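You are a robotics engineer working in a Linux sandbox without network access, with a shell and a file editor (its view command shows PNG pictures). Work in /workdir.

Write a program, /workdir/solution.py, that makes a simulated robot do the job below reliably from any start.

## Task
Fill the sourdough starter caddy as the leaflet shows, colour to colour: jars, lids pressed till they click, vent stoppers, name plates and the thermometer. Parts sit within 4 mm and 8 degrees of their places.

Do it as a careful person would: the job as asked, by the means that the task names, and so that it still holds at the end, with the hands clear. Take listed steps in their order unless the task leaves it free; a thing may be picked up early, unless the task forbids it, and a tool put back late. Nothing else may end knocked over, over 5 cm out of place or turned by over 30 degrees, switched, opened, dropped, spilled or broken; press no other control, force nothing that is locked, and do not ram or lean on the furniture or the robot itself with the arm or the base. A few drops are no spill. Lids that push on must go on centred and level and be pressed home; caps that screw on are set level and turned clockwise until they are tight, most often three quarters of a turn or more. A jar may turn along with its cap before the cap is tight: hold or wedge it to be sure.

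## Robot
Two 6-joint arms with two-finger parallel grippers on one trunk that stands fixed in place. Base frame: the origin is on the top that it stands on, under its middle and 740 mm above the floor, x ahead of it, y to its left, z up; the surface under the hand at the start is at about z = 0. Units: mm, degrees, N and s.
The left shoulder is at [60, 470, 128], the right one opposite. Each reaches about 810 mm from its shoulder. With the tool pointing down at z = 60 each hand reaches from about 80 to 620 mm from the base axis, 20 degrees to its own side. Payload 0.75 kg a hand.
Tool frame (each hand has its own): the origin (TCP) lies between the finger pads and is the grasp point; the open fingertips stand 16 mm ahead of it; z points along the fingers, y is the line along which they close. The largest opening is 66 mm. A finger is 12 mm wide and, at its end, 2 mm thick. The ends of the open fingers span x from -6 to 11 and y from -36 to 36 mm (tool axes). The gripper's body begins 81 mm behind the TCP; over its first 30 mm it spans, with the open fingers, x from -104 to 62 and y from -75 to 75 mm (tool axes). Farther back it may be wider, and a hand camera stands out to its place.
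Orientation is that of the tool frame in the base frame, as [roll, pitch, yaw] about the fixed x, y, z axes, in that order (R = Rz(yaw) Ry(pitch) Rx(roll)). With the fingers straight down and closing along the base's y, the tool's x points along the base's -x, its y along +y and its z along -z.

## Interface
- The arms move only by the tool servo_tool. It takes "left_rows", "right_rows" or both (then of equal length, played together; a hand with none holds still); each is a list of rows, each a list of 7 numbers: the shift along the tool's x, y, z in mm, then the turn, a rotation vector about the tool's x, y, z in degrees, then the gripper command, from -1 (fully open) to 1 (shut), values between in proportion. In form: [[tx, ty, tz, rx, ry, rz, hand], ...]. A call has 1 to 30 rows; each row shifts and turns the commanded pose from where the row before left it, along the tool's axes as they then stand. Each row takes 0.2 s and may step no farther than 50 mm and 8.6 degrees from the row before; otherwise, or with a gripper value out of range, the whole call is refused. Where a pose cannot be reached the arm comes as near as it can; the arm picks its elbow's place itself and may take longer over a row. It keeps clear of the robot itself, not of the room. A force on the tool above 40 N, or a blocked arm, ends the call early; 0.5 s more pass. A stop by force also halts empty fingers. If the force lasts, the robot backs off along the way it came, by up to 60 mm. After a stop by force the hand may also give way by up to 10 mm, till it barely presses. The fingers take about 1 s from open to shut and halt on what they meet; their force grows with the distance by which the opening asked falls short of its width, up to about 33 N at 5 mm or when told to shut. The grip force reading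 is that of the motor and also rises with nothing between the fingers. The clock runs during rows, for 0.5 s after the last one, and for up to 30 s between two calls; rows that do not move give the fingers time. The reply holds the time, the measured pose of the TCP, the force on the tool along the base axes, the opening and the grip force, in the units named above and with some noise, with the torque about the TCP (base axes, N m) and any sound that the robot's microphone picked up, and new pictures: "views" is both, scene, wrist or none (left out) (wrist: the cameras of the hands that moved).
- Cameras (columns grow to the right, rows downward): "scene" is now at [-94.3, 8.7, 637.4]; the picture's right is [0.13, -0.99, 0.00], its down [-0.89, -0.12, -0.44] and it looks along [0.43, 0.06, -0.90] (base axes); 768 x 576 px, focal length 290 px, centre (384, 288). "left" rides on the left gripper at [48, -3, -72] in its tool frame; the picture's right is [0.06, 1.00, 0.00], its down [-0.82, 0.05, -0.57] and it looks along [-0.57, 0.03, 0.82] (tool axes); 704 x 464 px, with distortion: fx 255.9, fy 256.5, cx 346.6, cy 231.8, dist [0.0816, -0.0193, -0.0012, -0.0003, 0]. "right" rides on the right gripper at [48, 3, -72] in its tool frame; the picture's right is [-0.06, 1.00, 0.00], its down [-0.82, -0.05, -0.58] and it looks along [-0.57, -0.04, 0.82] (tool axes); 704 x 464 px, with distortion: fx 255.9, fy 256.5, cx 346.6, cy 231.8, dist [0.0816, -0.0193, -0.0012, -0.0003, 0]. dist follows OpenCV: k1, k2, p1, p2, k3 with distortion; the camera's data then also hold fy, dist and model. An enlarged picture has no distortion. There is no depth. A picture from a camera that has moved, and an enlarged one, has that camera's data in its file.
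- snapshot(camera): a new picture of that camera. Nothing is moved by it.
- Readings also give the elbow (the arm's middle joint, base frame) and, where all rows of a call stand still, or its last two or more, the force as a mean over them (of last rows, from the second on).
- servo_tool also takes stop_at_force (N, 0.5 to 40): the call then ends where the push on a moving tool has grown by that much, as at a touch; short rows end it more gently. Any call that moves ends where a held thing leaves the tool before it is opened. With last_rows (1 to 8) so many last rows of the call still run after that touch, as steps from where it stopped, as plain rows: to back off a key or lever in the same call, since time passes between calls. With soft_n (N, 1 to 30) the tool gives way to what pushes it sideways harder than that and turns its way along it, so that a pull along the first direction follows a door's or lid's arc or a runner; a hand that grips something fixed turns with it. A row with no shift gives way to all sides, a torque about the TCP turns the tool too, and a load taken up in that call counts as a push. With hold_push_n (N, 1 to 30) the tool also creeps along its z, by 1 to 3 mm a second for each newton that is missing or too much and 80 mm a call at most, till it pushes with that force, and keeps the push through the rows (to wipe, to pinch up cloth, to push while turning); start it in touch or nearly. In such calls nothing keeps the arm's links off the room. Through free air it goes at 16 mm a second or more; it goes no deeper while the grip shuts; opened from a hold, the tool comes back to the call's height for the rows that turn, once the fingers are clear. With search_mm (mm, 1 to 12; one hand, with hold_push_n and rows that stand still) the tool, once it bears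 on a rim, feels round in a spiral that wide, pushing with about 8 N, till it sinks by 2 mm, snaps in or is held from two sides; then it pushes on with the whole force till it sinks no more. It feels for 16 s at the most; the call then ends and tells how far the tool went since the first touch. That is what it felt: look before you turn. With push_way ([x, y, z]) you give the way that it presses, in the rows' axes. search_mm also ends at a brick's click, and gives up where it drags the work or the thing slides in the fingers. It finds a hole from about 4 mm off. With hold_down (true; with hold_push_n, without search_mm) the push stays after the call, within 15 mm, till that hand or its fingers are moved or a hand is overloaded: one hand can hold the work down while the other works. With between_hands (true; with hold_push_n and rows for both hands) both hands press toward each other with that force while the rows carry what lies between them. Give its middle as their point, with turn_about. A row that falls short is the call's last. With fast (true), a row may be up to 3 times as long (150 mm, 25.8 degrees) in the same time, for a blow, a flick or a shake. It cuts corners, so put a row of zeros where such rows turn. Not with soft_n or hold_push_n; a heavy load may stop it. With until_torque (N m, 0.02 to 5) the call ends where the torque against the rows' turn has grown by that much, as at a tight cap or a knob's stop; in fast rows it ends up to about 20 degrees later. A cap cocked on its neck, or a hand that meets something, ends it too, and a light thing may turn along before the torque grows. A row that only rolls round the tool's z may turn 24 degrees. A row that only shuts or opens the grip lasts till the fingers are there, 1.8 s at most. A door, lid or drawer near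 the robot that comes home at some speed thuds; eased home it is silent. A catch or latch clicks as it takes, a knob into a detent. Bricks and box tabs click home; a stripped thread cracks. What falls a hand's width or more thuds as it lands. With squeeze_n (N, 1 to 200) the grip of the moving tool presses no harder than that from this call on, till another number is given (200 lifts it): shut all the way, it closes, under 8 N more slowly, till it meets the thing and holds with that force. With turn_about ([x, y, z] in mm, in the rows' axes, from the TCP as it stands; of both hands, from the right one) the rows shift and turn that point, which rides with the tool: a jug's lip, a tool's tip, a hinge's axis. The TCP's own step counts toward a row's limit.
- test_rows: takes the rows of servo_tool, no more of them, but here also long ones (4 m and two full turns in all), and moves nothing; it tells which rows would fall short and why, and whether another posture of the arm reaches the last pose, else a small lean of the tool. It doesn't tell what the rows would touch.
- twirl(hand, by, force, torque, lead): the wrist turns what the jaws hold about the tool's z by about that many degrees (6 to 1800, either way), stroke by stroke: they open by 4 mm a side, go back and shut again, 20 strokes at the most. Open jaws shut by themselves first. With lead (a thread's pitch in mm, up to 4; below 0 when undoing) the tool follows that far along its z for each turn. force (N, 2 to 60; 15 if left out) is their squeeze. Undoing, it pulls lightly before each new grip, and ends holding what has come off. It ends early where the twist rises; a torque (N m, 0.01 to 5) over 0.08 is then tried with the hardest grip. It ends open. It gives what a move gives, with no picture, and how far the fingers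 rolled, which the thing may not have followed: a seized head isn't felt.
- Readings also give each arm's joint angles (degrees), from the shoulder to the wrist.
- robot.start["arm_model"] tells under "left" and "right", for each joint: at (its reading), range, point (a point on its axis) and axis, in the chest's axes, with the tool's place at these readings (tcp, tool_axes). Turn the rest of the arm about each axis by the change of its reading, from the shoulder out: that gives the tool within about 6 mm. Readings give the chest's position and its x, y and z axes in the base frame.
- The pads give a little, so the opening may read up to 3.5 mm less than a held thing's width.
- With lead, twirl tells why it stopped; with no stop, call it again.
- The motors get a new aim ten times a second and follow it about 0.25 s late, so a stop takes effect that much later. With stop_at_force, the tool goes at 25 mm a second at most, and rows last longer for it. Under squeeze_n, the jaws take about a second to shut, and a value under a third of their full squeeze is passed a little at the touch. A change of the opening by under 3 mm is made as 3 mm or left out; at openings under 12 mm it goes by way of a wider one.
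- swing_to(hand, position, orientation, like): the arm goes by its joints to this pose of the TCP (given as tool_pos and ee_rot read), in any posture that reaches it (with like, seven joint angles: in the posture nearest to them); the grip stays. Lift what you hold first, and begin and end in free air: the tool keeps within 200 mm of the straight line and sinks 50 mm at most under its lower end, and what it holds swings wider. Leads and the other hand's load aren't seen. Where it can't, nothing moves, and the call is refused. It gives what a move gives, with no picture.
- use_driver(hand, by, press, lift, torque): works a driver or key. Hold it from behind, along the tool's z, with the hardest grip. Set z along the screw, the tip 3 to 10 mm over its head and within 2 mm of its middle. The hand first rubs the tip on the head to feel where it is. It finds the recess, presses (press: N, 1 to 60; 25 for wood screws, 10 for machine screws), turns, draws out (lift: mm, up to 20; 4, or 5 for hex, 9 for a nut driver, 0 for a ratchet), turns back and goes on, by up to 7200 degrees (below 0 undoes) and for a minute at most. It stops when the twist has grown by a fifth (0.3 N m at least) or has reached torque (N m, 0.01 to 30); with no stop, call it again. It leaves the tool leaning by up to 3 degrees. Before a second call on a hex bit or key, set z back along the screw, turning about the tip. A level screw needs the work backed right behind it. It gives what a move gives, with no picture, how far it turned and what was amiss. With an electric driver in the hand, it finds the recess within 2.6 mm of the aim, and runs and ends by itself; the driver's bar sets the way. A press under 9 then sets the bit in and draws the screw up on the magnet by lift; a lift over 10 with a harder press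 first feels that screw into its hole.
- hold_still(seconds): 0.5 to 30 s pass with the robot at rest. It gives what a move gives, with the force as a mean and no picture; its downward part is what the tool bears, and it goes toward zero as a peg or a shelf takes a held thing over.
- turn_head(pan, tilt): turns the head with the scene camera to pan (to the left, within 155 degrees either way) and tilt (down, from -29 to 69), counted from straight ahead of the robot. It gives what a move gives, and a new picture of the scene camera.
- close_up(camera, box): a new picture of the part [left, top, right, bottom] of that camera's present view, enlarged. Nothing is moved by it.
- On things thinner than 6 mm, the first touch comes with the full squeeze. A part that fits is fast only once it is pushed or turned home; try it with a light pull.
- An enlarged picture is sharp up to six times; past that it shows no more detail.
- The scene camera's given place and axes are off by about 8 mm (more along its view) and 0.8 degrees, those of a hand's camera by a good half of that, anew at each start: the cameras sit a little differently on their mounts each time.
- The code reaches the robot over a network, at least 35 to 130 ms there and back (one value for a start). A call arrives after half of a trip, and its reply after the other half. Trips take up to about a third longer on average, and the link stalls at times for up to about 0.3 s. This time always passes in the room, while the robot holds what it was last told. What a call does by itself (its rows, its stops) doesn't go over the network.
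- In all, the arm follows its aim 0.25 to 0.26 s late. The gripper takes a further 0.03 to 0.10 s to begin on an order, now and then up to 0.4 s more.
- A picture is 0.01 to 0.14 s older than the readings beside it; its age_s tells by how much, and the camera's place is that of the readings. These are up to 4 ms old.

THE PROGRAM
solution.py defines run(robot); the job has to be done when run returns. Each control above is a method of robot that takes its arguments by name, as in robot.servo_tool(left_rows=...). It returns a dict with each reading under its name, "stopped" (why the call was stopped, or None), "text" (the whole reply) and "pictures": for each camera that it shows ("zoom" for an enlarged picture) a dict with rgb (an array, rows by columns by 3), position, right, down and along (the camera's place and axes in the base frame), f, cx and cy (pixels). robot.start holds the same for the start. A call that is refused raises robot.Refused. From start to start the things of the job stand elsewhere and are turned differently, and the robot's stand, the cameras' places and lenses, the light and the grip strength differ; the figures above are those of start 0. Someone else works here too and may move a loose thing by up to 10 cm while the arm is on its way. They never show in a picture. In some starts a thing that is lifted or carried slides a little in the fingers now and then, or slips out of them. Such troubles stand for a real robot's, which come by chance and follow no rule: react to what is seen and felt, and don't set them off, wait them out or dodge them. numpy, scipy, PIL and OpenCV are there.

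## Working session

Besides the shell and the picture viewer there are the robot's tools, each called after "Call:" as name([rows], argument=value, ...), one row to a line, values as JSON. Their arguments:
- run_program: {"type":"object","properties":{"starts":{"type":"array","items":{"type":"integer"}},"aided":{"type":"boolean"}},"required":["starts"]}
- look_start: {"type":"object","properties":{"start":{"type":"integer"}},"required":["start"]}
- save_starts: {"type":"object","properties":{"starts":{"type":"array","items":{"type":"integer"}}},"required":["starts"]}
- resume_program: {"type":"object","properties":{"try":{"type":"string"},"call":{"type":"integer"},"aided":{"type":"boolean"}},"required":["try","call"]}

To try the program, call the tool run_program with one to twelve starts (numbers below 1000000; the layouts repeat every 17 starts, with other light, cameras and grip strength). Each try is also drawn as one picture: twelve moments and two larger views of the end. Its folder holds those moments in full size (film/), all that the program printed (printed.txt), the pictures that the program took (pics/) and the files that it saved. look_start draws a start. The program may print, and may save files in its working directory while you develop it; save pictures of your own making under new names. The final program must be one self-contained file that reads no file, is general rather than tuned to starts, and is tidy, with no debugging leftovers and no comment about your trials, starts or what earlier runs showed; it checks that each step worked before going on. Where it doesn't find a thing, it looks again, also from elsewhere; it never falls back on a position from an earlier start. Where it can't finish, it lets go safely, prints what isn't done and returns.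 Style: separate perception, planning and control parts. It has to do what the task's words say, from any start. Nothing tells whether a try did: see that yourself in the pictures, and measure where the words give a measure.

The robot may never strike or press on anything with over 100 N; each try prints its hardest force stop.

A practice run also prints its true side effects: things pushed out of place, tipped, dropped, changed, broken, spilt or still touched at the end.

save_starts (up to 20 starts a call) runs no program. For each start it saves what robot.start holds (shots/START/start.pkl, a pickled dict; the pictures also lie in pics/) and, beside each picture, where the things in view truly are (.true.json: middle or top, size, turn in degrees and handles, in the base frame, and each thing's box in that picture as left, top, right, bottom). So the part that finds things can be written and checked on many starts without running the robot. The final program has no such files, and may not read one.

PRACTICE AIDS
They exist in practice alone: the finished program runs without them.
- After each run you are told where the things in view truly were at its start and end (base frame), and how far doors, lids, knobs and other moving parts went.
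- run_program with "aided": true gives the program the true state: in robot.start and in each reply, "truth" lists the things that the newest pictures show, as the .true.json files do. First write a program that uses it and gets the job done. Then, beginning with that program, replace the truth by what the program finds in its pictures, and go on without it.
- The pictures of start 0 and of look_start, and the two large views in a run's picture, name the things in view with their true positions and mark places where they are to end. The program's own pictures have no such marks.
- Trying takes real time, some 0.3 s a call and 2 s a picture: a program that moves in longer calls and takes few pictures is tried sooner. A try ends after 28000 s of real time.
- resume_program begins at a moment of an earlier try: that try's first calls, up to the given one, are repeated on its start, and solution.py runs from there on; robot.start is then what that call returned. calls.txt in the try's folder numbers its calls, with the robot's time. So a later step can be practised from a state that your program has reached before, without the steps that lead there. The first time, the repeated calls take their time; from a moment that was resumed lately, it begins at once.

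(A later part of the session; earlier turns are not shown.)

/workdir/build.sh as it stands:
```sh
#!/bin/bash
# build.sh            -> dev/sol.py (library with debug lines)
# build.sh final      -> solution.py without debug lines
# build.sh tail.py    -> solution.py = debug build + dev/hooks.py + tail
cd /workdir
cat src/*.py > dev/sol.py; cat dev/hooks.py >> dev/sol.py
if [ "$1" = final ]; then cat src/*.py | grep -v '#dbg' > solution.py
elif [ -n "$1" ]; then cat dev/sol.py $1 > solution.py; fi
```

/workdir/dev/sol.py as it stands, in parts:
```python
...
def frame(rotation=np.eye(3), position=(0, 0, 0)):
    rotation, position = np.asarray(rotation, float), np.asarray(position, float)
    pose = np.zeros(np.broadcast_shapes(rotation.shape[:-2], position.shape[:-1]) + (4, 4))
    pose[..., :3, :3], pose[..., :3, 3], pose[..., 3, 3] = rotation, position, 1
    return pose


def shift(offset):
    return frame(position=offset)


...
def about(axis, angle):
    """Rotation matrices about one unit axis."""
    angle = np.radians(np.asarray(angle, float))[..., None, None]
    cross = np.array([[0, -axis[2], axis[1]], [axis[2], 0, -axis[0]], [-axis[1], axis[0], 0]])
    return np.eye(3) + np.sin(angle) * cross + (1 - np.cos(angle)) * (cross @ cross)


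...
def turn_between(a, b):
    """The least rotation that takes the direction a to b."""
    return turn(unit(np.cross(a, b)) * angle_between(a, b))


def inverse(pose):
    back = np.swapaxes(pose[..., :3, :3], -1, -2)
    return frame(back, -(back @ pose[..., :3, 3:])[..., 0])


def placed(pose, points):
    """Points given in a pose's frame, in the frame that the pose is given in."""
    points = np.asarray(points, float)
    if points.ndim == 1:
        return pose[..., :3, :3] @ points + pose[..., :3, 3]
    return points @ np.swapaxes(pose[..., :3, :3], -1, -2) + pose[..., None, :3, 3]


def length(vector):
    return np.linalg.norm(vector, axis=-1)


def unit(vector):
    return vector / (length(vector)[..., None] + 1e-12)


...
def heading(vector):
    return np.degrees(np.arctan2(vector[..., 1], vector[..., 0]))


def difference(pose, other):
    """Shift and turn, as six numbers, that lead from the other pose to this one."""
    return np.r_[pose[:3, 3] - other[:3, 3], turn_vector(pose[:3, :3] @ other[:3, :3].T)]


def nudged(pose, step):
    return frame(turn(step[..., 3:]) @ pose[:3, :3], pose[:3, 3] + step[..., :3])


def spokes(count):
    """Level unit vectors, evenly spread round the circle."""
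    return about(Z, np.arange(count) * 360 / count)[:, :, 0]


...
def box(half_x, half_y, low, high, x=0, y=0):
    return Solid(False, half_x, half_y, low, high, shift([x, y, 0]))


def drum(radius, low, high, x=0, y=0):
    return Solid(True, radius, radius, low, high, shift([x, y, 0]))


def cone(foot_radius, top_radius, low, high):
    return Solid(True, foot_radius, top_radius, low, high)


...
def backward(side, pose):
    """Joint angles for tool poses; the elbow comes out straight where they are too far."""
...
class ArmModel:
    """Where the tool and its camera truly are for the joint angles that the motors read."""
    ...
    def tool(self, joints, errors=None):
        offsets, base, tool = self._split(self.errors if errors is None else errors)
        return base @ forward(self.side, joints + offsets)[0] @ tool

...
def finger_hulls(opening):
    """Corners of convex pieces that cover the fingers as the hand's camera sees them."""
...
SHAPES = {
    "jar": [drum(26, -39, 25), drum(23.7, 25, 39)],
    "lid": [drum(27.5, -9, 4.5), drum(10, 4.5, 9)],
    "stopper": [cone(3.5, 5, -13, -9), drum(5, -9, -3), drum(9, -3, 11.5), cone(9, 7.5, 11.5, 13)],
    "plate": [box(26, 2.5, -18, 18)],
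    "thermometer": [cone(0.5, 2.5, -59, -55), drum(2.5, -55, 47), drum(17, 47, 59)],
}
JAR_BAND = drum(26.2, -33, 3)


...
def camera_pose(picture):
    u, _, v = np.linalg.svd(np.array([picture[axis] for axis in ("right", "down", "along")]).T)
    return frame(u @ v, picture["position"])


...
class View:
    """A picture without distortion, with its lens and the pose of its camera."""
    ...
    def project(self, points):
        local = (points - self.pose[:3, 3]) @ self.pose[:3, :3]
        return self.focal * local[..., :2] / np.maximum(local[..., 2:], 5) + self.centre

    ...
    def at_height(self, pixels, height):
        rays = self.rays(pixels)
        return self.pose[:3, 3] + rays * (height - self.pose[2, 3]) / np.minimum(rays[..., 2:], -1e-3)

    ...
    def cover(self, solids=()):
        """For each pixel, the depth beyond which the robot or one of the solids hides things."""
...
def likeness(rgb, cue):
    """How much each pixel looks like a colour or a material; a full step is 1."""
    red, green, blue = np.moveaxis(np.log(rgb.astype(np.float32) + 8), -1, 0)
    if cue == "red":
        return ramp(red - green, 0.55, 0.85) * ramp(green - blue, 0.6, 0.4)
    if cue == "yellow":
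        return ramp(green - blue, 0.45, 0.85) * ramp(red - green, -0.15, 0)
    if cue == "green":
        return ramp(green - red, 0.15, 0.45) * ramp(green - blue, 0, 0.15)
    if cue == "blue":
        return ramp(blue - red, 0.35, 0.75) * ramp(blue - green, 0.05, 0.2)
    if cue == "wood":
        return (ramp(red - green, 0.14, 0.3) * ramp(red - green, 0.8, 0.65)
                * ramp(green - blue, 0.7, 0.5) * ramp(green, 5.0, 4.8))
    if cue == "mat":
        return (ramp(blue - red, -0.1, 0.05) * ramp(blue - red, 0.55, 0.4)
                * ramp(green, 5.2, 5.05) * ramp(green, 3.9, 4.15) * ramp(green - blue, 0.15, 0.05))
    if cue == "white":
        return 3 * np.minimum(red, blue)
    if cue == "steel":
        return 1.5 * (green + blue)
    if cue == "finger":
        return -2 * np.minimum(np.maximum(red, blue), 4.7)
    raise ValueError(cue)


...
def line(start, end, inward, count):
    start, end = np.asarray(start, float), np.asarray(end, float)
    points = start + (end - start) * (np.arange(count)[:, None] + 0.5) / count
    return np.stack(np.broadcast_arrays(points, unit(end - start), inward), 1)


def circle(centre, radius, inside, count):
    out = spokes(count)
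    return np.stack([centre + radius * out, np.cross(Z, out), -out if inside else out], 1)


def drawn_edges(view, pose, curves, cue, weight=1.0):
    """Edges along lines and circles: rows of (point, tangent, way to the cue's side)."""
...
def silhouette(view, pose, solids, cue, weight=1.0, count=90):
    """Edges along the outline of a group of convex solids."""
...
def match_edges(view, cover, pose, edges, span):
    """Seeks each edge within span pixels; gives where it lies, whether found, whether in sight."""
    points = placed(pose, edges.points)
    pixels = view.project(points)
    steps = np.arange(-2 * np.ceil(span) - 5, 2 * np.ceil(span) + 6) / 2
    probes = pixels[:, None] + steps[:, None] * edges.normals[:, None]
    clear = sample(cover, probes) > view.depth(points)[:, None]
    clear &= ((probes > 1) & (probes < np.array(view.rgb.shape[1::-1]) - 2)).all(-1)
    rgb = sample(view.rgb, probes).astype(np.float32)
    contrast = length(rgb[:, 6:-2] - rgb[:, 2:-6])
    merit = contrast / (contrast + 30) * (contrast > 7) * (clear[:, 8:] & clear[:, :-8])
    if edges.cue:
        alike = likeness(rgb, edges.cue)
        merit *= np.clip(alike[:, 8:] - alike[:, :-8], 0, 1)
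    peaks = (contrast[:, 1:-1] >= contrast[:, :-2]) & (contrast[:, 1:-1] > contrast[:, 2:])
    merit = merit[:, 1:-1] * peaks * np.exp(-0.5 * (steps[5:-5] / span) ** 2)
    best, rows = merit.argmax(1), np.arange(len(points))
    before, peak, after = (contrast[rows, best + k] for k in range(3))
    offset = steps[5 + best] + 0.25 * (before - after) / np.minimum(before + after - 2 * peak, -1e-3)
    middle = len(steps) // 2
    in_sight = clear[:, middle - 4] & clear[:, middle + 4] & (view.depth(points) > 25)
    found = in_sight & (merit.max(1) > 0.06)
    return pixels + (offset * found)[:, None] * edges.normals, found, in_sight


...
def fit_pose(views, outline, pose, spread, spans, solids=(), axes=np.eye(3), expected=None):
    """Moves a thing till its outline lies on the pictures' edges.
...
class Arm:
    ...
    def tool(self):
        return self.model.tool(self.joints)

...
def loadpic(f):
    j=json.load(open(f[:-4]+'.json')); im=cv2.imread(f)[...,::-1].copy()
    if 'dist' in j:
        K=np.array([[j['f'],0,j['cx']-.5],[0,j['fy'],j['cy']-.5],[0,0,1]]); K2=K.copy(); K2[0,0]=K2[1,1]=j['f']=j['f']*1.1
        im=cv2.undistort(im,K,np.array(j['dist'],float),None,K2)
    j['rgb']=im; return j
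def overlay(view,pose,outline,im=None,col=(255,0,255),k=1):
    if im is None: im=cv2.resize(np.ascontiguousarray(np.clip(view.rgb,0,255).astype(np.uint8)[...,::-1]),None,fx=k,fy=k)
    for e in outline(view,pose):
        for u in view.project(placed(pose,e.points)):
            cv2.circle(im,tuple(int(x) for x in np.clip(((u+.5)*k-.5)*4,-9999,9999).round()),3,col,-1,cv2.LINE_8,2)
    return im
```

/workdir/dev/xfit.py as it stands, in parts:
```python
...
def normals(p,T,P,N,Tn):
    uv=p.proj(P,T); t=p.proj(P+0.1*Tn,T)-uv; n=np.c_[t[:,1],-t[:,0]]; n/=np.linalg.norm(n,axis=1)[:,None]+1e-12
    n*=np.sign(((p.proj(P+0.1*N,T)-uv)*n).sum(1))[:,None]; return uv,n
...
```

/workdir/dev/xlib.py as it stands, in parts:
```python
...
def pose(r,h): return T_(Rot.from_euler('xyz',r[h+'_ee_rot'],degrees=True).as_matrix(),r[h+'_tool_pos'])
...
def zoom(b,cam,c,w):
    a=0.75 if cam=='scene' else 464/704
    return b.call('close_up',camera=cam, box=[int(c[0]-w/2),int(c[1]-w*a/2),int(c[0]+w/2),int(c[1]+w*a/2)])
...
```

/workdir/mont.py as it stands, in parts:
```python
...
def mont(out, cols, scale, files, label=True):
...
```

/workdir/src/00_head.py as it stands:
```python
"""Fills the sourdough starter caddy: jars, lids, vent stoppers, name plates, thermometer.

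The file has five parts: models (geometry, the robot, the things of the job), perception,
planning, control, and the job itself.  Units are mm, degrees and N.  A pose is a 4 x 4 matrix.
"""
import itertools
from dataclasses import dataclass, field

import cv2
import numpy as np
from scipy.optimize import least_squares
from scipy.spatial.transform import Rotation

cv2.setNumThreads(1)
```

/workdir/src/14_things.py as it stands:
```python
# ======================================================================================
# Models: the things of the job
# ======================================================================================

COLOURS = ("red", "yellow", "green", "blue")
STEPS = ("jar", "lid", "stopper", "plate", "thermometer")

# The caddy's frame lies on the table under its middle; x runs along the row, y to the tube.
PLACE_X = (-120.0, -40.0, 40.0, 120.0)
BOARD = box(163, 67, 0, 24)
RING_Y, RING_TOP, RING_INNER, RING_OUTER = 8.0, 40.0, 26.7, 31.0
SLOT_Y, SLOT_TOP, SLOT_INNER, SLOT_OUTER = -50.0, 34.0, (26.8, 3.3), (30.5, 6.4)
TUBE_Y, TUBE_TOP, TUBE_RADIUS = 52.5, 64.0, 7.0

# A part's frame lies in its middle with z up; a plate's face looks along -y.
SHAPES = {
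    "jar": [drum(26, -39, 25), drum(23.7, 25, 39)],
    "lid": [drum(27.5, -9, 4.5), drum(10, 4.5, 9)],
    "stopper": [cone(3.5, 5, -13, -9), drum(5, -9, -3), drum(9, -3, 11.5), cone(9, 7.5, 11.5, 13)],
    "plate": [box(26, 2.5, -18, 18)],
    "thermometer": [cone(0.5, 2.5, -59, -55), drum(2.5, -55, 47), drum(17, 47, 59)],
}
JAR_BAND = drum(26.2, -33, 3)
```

View /workdir/v/f.png

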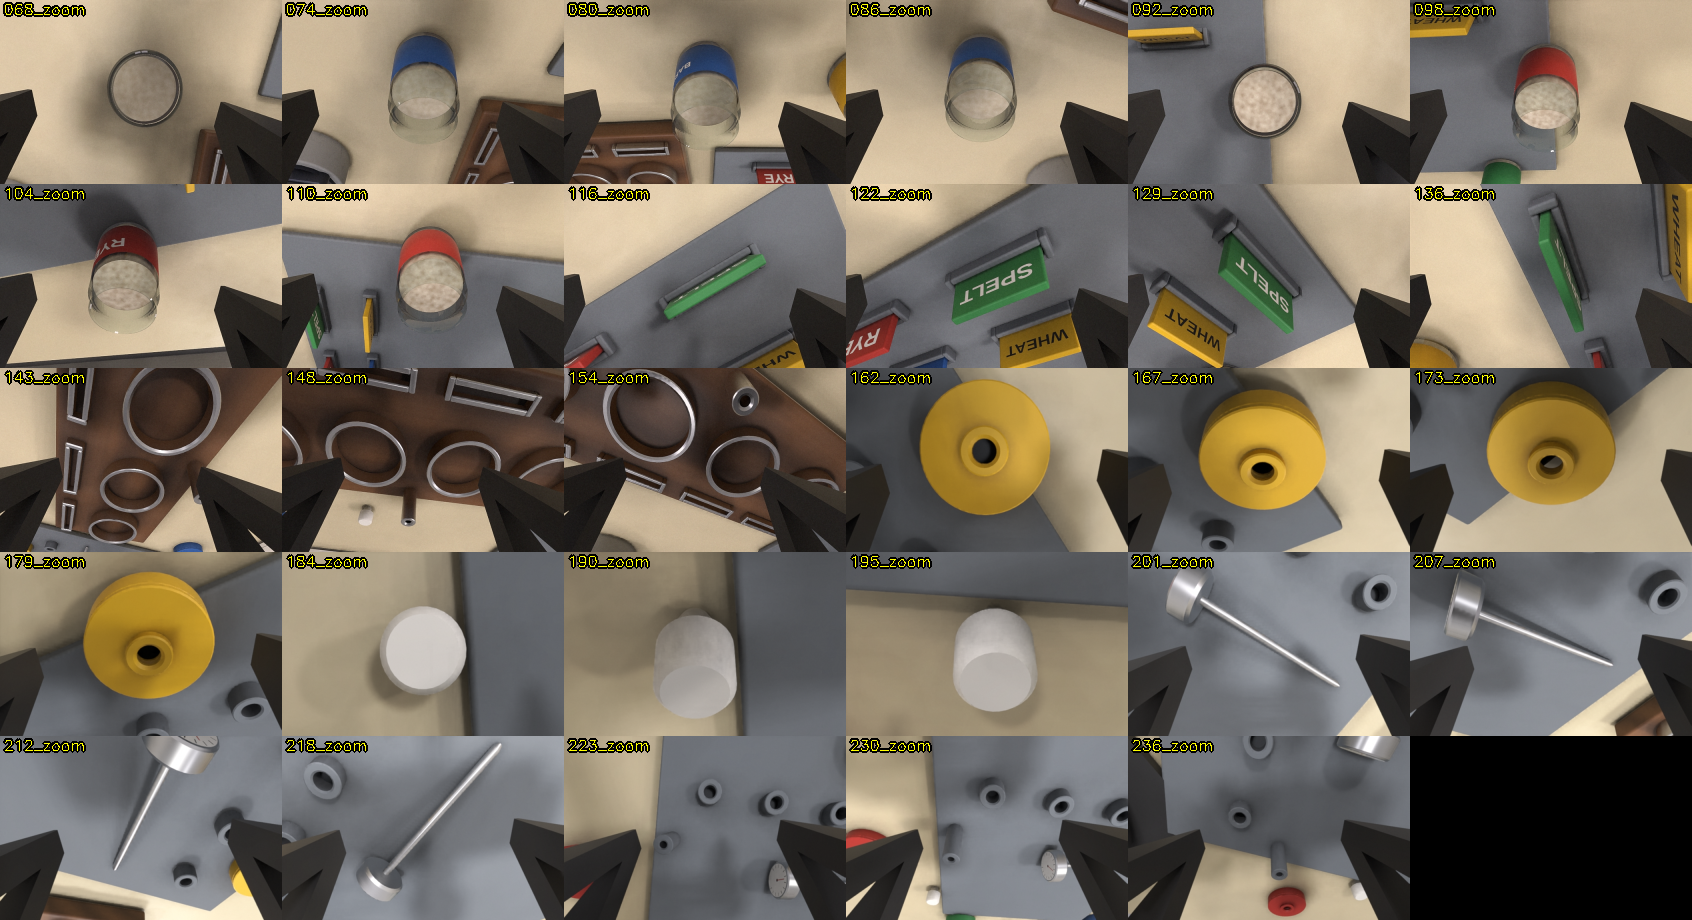

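```bash
cd /workdir; cat >> src/20_vision.py <<'E'
def jar_outline(view, pose, colour):
    eye = placed(inverse(pose), view.pose[:3, 3])
    curves = []
    for height, inward in ((JAR_BAND.low, Z), (JAR_BAND.high, -Z)):
        rim = circle(height * Z, JAR_BAND.a, True, 72)
        rim[:, 2] = inward
        curves.append(rim[spokes(72) @ eye > JAR_BAND.a + 0.03 * length(eye)])
    if length(eye[:2]) > 1.1 * JAR_BAND.a:
        for way in (1, -1):
            out = about(Z, heading(eye) + way * np.degrees(np.arccos(JAR_BAND.a / length(eye[:2]))))[:, 0]
            curves.append(line(JAR_BAND.a * out + JAR_BAND.low * Z, JAR_BAND.a * out + JAR_BAND.high * Z, -out, 8))
    return [drawn_edges(view, pose, curves, colour),
            drawn_edges(view, pose, [circle(STARTER.high * Z, STARTER.a, True, 36)], None, 0.4),
            silhouette(view, pose, SHAPES["jar"][1:], None, 0.3)]


def part_outline(kind, colour, sunk=False):
    """The outline function of a part; of a sunk one, the lower end is hidden in its holder."""
    shape = SUNK_SHAPES.get(kind, SHAPES[kind]) if sunk else SHAPES[kind]

    def outline(view, pose):
        if kind == "jar":
            return jar_outline(view, pose, colour)
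        edges = silhouette(view, pose, shape, {"stopper": "white", "thermometer": None}.get(kind, colour), count=140)
        if sunk and kind in SUNK_SHAPES:
            free = edges.points[:, 2] > shape[0].low + 0.5
            edges.points, edges.normals = edges.points[free], edges.normals[free]
        if kind == "lid" and placed(inverse(pose), view.pose[:3, 3])[2] > 30:
            return [edges, drawn_edges(view, pose, [circle(VENT.high * Z, VENT.a, False, 24)], None, 0.5)]
        return [edges]

    return outline


E
python3 - <<'E'
s=open('src/14_things.py').read()
s=s.replace("JAR_BAND = drum(26.2, -33, 3)\n",'''SUNK_SHAPES = {
    "plate": [box(26, 2.5, -5, 18)],
    "thermometer": [drum(2.5, -15, 47), drum(17, 47, 59)],
}
JAR_BAND, STARTER, VENT = drum(26.2, -33, 3), drum(23.5, -36, 7), drum(5, 0, 7)
''')
open('src/14_things.py','w').write(s)
s=open('src/20_vision.py').read()
s=s.replace('''    if cue == "white":
        return 3 * np.minimum(red, blue)
''','''    if cue == "white":
        return 3 * np.minimum(red, blue)
    if cue == "neutral":
        return -7 * (np.abs(red - green) + np.abs(green - blue))
''').replace('''    if edges.cue:
        alike = likeness(rgb, edges.cue)
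        merit *= np.clip(alike[:, 8:] - alike[:, :-8], 0, 1)
''','''    if edges.cue:
        alike = np.array([likeness(rgb, cue) for cue in edges.cue.split(" or ")])
        merit *= np.clip((alike[..., 8:] - alike[..., :-8]).max(0), 0, 1)
''').replace('"stopper": "white",','"stopper": "white or neutral",')
open('src/20_vision.py','w').write(s)
E
./build.sh; cd dev; cat > dims.py <<'E'
import sol
from sol import *
from scipy.spatial import cKDTree
sys.path.insert(0,'/workdir'); from mont import mont
def fitdims(obs,g,setter,outline_of,iters=6,spread=[3]*3+[1]*3,spans=(4,2),sig=2):
    keys=list(g); g0=dict(g)
    for it in range(iters):
        A=np.eye(len(keys))/sig**2; b=np.array([g[k]-g0[k] for k in keys])/sig**2; sup=[]
        for o in obs:
            setter(g); v=o['v']; ol=outline_of(o); f=fit_pose([v],ol,o['T'],o.get('spread',spread),spans if it>1 else (8,5,4),expected=o['E']); o['T']=f.pose; sup.append(f.support); cov=v.cover(); M=[]
            for e in ol(v,f.pose):
                if len(e.points)==0: M.append(None); continue
                t,fo,_=match_edges(v,cov,f.pose,e,3 if it>1 else 7); M.append((t[fo],v.project(placed(f.pose,e.points[fo])),e.normals[fo]))
            def res(x):
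                setter({k:g[k]+d for k,d in zip(keys,x[6:])}); T=nudged(f.pose,x[:6]); r=[]
                for e,m in zip(outline_of(o)(v,T),M):
                    if m is None or not len(m[0]): continue
                    u=v.project(placed(T,e.points)); i=cKDTree(np.c_[u,e.normals*5]).query(np.c_[m[1],m[2]*5])[1]; r.append(((u[i]-m[0])*m[2]).sum(1)*e.weight**.5)
                return np.r_[np.concatenate(r)*1.5,difference(T,o['E'])/o.get('spread',spread)]
            n=6+len(keys); r=res(np.zeros(n)); J=np.array([(res(e*1e-3)-r)/1e-3 for e in np.eye(n)]).T; w=1/(1+(r/(1 if it>1 else 4))**2)*(abs(J).max(1)<60); w[-6:]=1
            H=J.T@(J*w[:,None]); q=J.T@(w*r); K=H[6:,:6]@np.linalg.inv(H[:6,:6]); A+=H[6:,6:]-K@H[:6,6:]; b+=q[6:]-K@q[:6]
        d=-np.linalg.solve(A,b); g={k:round(float(g[k]+x),2) for k,x in zip(keys,d)}
    setter(g); print(g,np.round(sup,2).tolist()); return g
def fileview(f,pose=None):
    p=loadpic(f); return View(p['rgb'].astype(np.float32),p['f'],np.array([p['cx'],p['cy']])-.5,camera_pose(p) if pose is None else pose)
def axis_pose(a,b,c): return frame(turn_between(Z,unit(b-a)),c)
if __name__=='__main__':
    D=[(n,p,View(**v)) for n,p,v in pickle.load(open(glob.glob('../runs/015*/views.pkl')[0],'rb'))]; ims=[]
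    def coarse(v,ol,T):
        return max((fit_pose([v],ol,shift([x,y,0])@T,[9,9,1,.5,.5,5],(12,8,5,3,2)) for x in (-5,0,5) for y in (-5,0,5)),key=lambda f:f.count).pose
    def show(obs,f): ims.extend(overlay(o['v'],o['T'],f(o)) for o in obs)
    P='../runs/006_start12/pics/'
    def lying(f,a,b,za,zb,ol):
        v=fileview(P+f); a=v.at_height(np.array(a)/.9,za); b=v.at_height(np.array(b)/.9,zb); T=axis_pose(a,b,(a+b)/2)
        T=fit_pose([v],ol,T,[9]*3+[3]*3,(20,12,8,5,3)).pose; return dict(v=v,T=T,E=T,spread=[9]*3+[3]*3)
    obs=[]
    for n,p,v in D:
        if n=='jar':
            c='blue' if p[0]<200 else 'red'; T=coarse(v,part_outline('jar',c),shift(p)); obs.append(dict(v=v,T=T,E=shift(np.r_[T[:2,3],p[2]]),c=c,spread=[2,2,1,.4,.4,1]))
    obs.append({**lying('055_zoom.png',(270,140),(545,240),26,26,part_outline('jar','blue')),'c':'blue'})
    def st(g):
        SHAPES['jar']=[drum(26,-39,0),drum(26,g['b1'],g['sh']),drum(g['nr'],g['sh'],39)]; sol.JAR_BAND=drum(g['br'],g['b0'],g['b1']); sol.STARTER=drum(g['sr'],-36,g['sz'])
    f=lambda o:part_outline('jar',o['c'])
    fitdims(obs,dict(sh=25,nr=23.7,br=26.2,b0=-33,b1=3,sr=23.5,sz=8),st,f); show([obs[1],obs[-1]],f)
    for kind,c in (('lid','yellow'),('stopper',None)):
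        obs=[]; f=lambda o:part_outline(kind,c)
        for n,p,v in D:
            if n==kind: T=coarse(v,f(0),shift(p)); obs.append(dict(v=v,T=T,E=shift(np.r_[T[:2,3],p[2]]),spread=[2,2,1,.4,.4,1]))
        if kind=='lid':
            def st(g): SHAPES['lid']=[drum(27.5,-9,g['z1']),cone(27.5,g['r2'],g['z1'],g['z2']),drum(10,g['z2'],9)]; sol.VENT=drum(g['vr'],0,g['vz'])
            fitdims(obs,dict(z1=3,r2=26.5,z2=4.2,vr=5,vz=7),st,f); show(obs[1:2],f)
        else:
            obs.append(lying('005_zoom.png',(382,113),(180,145),9,9,f(0)))
            def st(g): SHAPES['stopper']=[cone(g['r0'],g['r1'],-13,g['z1']),drum(g['r1'],g['z1'],g['z2']),drum(9,g['z2'],g['z3']),cone(9,g['r3'],g['z3'],13)]
            fitdims(obs,dict(r0=3.5,r1=5,z1=-9,z2=-3,z3=11.3,r3=7.5),st,f); show([obs[1],obs[-1]],f)
        print([difference(o['T'],o['E'])[2:5] for o in obs])
    f=lambda o:part_outline('thermometer',None); obs=[lying('007_zoom.png',(516,132),(100,242),1,17,f(0))]
    for n,p,v in D:
        if n=='thermometer':
            T=max((fit_pose([v],f(0),frame(about(Z,a)@about(Y,82),p),[9,9,1,.5,.5,5],(25,16,8,5,3,2)) for a in (-88,-85,-82,92,95,98)),key=lambda f:f.count).pose; obs.append(dict(v=v,T=T,E=T,spread=[2,2,1,.6,.6,1]))
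    def st(g): SHAPES['thermometer']=[cone(g['r0'],g['r1'],-59,g['z1']),drum(g['r1'],g['z1'],g['z2']),drum(17,g['z2'],g['z3'])]
    fitdims(obs,dict(r0=.7,r1=2.5,z1=-55,z2=47,z3=58),st,f); show(obs[:2],f)
    C=frame(about(Z,-83),[263,-7,0]); obs=[dict(v=v,T=C,E=C) for n,p,v in D if n=='caddy']
    cal=pickle.load(open('../runs/014_start15/cal.pkl','rb')); fs=sorted(glob.glob('../runs/014_start15/pics/*zoom.png'))
    for side,s,ff in (('left',cal[0],fs[12:20]),('right',cal[1],fs[2:10])):
        m=ArmModel(side,s[2]); m.errors,m.camera=s[:2]
        for x in ff:
            v=fileview(x); t=m.tool(backward(side,v.pose@inverse(s[2]))); v.pose=t@m.camera; v.blinds=[placed(t,h) for h in finger_hulls(66)]; obs.append(dict(v=v,T=C,E=C))
    def st(g):
        sol.RING_Y,sol.RING_TOP,sol.RING_INNER,sol.RING_OUTER,sol.SLOT_Y,sol.SLOT_TOP,sol.TUBE_Y,sol.TUBE_TOP,sol.TUBE_RADIUS=[g[k] for k in 'ry rz ri ro sy sz ty tz tr'.split()]
        sol.SLOT_INNER=(g['sl'],g['si']); sol.SLOT_OUTER=(g['slo'],g['so']); sol.BOARD=box(g['L'],g['W'],0,24)
    fitdims(obs,dict(ry=8,rz=40,ri=26.7,ro=31,sy=-50,sz=34,ty=52.5,tz=64,tr=7,sl=26.8,si=3.3,slo=30.5,so=6.4,L=163,W=67),st,lambda o:caddy_outline,4); show(obs[1:3],lambda o:caddy_outline)
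    mont('../v/f.png',3,.8,ims)
E
time python3 dims.py
```

```text
{'sh': 24.23, 'nr': 23.59, 'br': 26.04, 'b0': -31.03, 'b1': 5.76, 'sr': 24.24, 'sz': 10.82} [0.97, 0.58, 0.66, 0.51, 0.96, 0.79, 0.65, 0.7, 0.85]
{'z1': 4.08, 'r2': 26.5, 'z2': 4.2, 'vr': 5.05, 'vz': 7.34} [1.0, 0.97, 0.92, 0.99]
[array([ 3.3, -0.1, -0. ]), array([ 2.8, -0. ,  0.3]), array([ 3.3, -0.3,  0. ]), array([3.2, 0. , 0.2])]
{'r0': 3.58, 'r1': 4.79, 'z1': -9.16, 'z2': -2.04, 'z3': 11.02, 'r3': 7.54} [0.21, 0.96, 0.95, 0.97]
[array([-0., -0., -0.]), array([3.2, 0.2, 0.2]), array([ 3.1,  0.1, -0. ]), array([ 0.1,  0.1, -0.6])]
{'r0': 0.23, 'r1': 1.97, 'z1': -54.77, 'z2': 47.07, 'z3': 58.72} [0.82, 0.71, 0.86, 0.74, 0.67]
{'ry': 8.07, 'rz': 41.32, 'ri': 26.83, 'ro': 30.95, 'sy': -49.96, 'sz': 34.22, 'ty': 53.83, 'tz': 65.02, 'tr': 6.01, 'sl': 26.74, 'si': 3.25, 'slo': 30.46, 'so': 6.56, 'L': 162.81, 'W': 66.68} [0.86, 0.85, 0.78, 0.96, 0.97, 0.95, 0.9, 0.96, 0.89, 0.96, 0.99, 0.94, 0.98, 0.97, 0.81, 0.98, 0.85, 0.92, 0.99]
real	0m10.514s
user	0m10.488s
sys	0m0.144s
```

View /workdir/v/f.png

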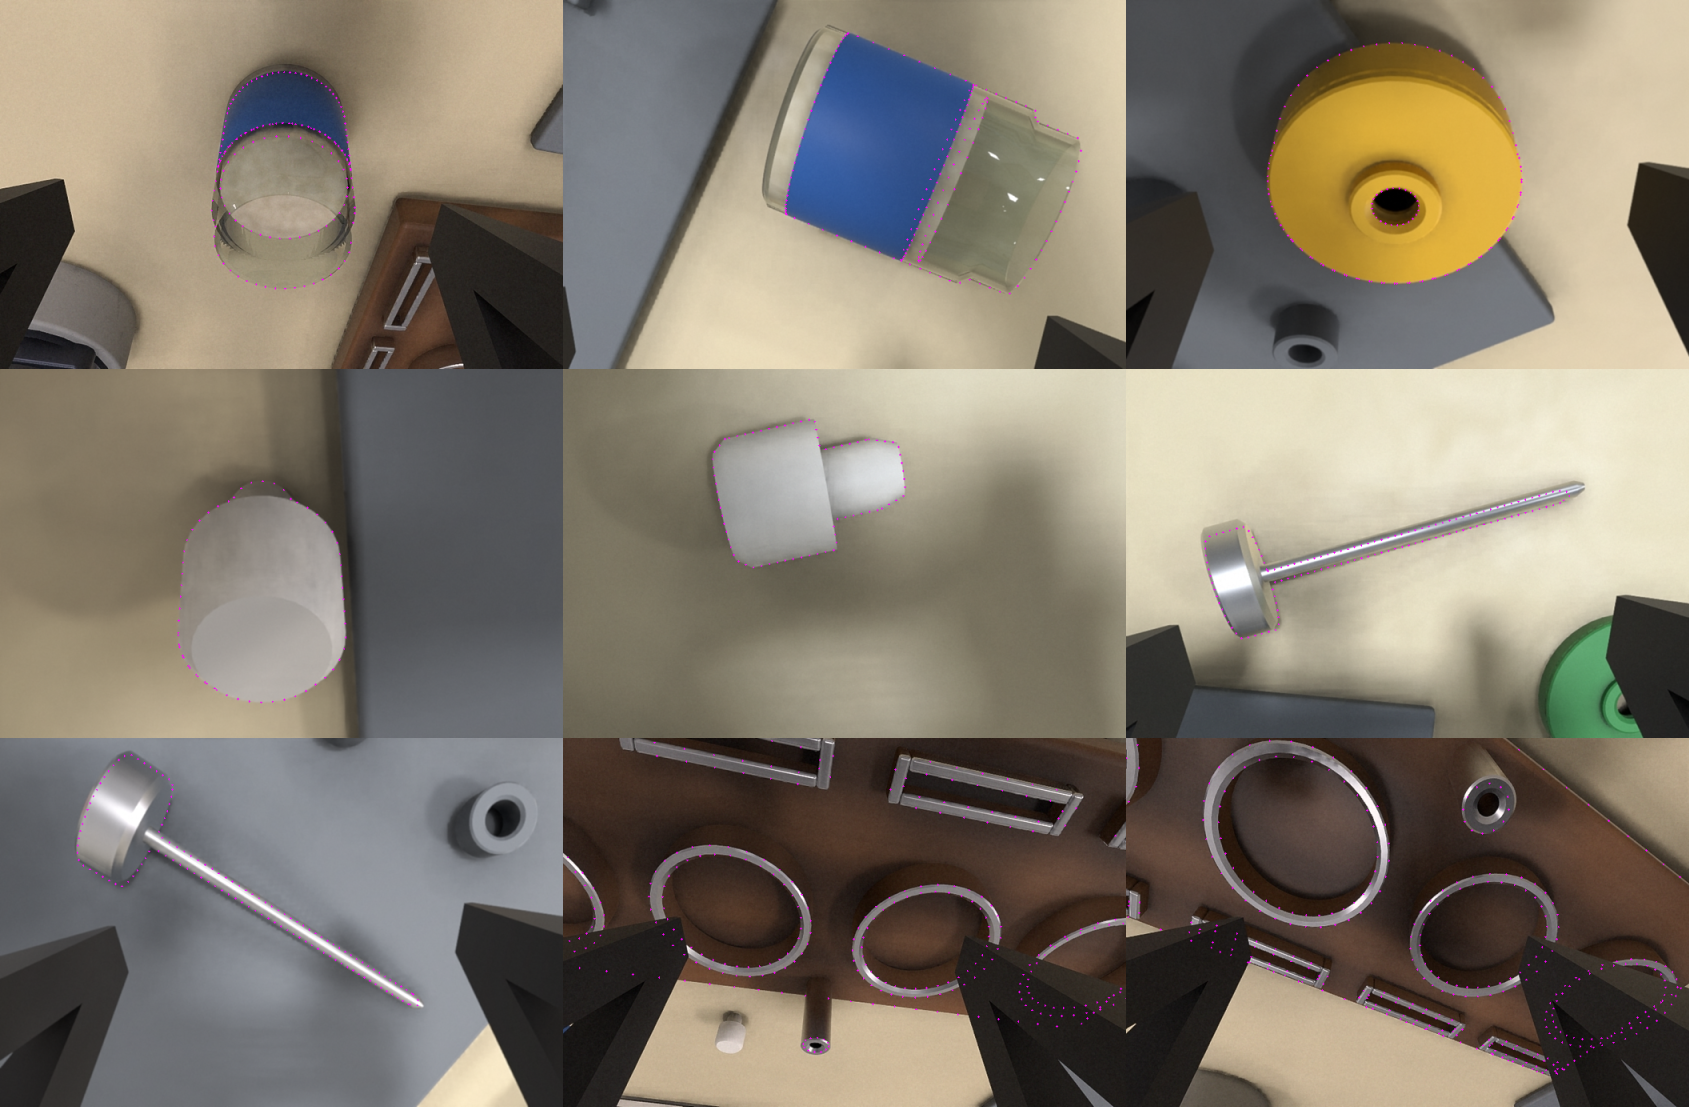

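```bash
cd /workdir && ls && ls src dev && wc -l src/* dev/* && cat build.sh && cat src/00_head.py src/10_geometry.py src/12_robot.py
```

```text
build.sh
dev
mont.py
pics
runs
shots
solution.py
src
start0
v
dev:
__pycache__
a1.py
a2.py
a3.py
a4.py
a5.py
a6.py
cams0.pkl
cams1.pkl
dims.py
fitcaddy0.py
hooks.py
poses.pkl
sol.py
t1.py
t2.py
t3.py
tlib.py
xfit.py
xlib.py
xvis.py

src:
00_head.py
10_geometry.py
12_robot.py
14_things.py
20_vision.py
30_find.py
60_control.py
     15 src/00_head.py
    137 src/10_geometry.py
    101 src/12_robot.py
     29 src/14_things.py
    296 src/20_vision.py
     41 src/30_find.py
    168 src/60_control.py
      0 dev/__pycache__
      9 dev/a1.py
     20 dev/a2.py
     25 dev/a3.py
     63 dev/a4.py
      9 dev/a5.py
     10 dev/a6.py
      2 dev/cams0.pkl
      3 dev/cams1.pkl
     73 dev/dims.py
     26 dev/fitcaddy0.py
     38 dev/hooks.py
    324 dev/poses.pkl
    825 dev/sol.py
     53 dev/t1.py
     83 dev/t2.py
     62 dev/t3.py
     43 dev/tlib.py
     77 dev/xfit.py
     85 dev/xlib.py
     30 dev/xvis.py
   2647 totalwc: dev/__pycache__: Is a directory
```

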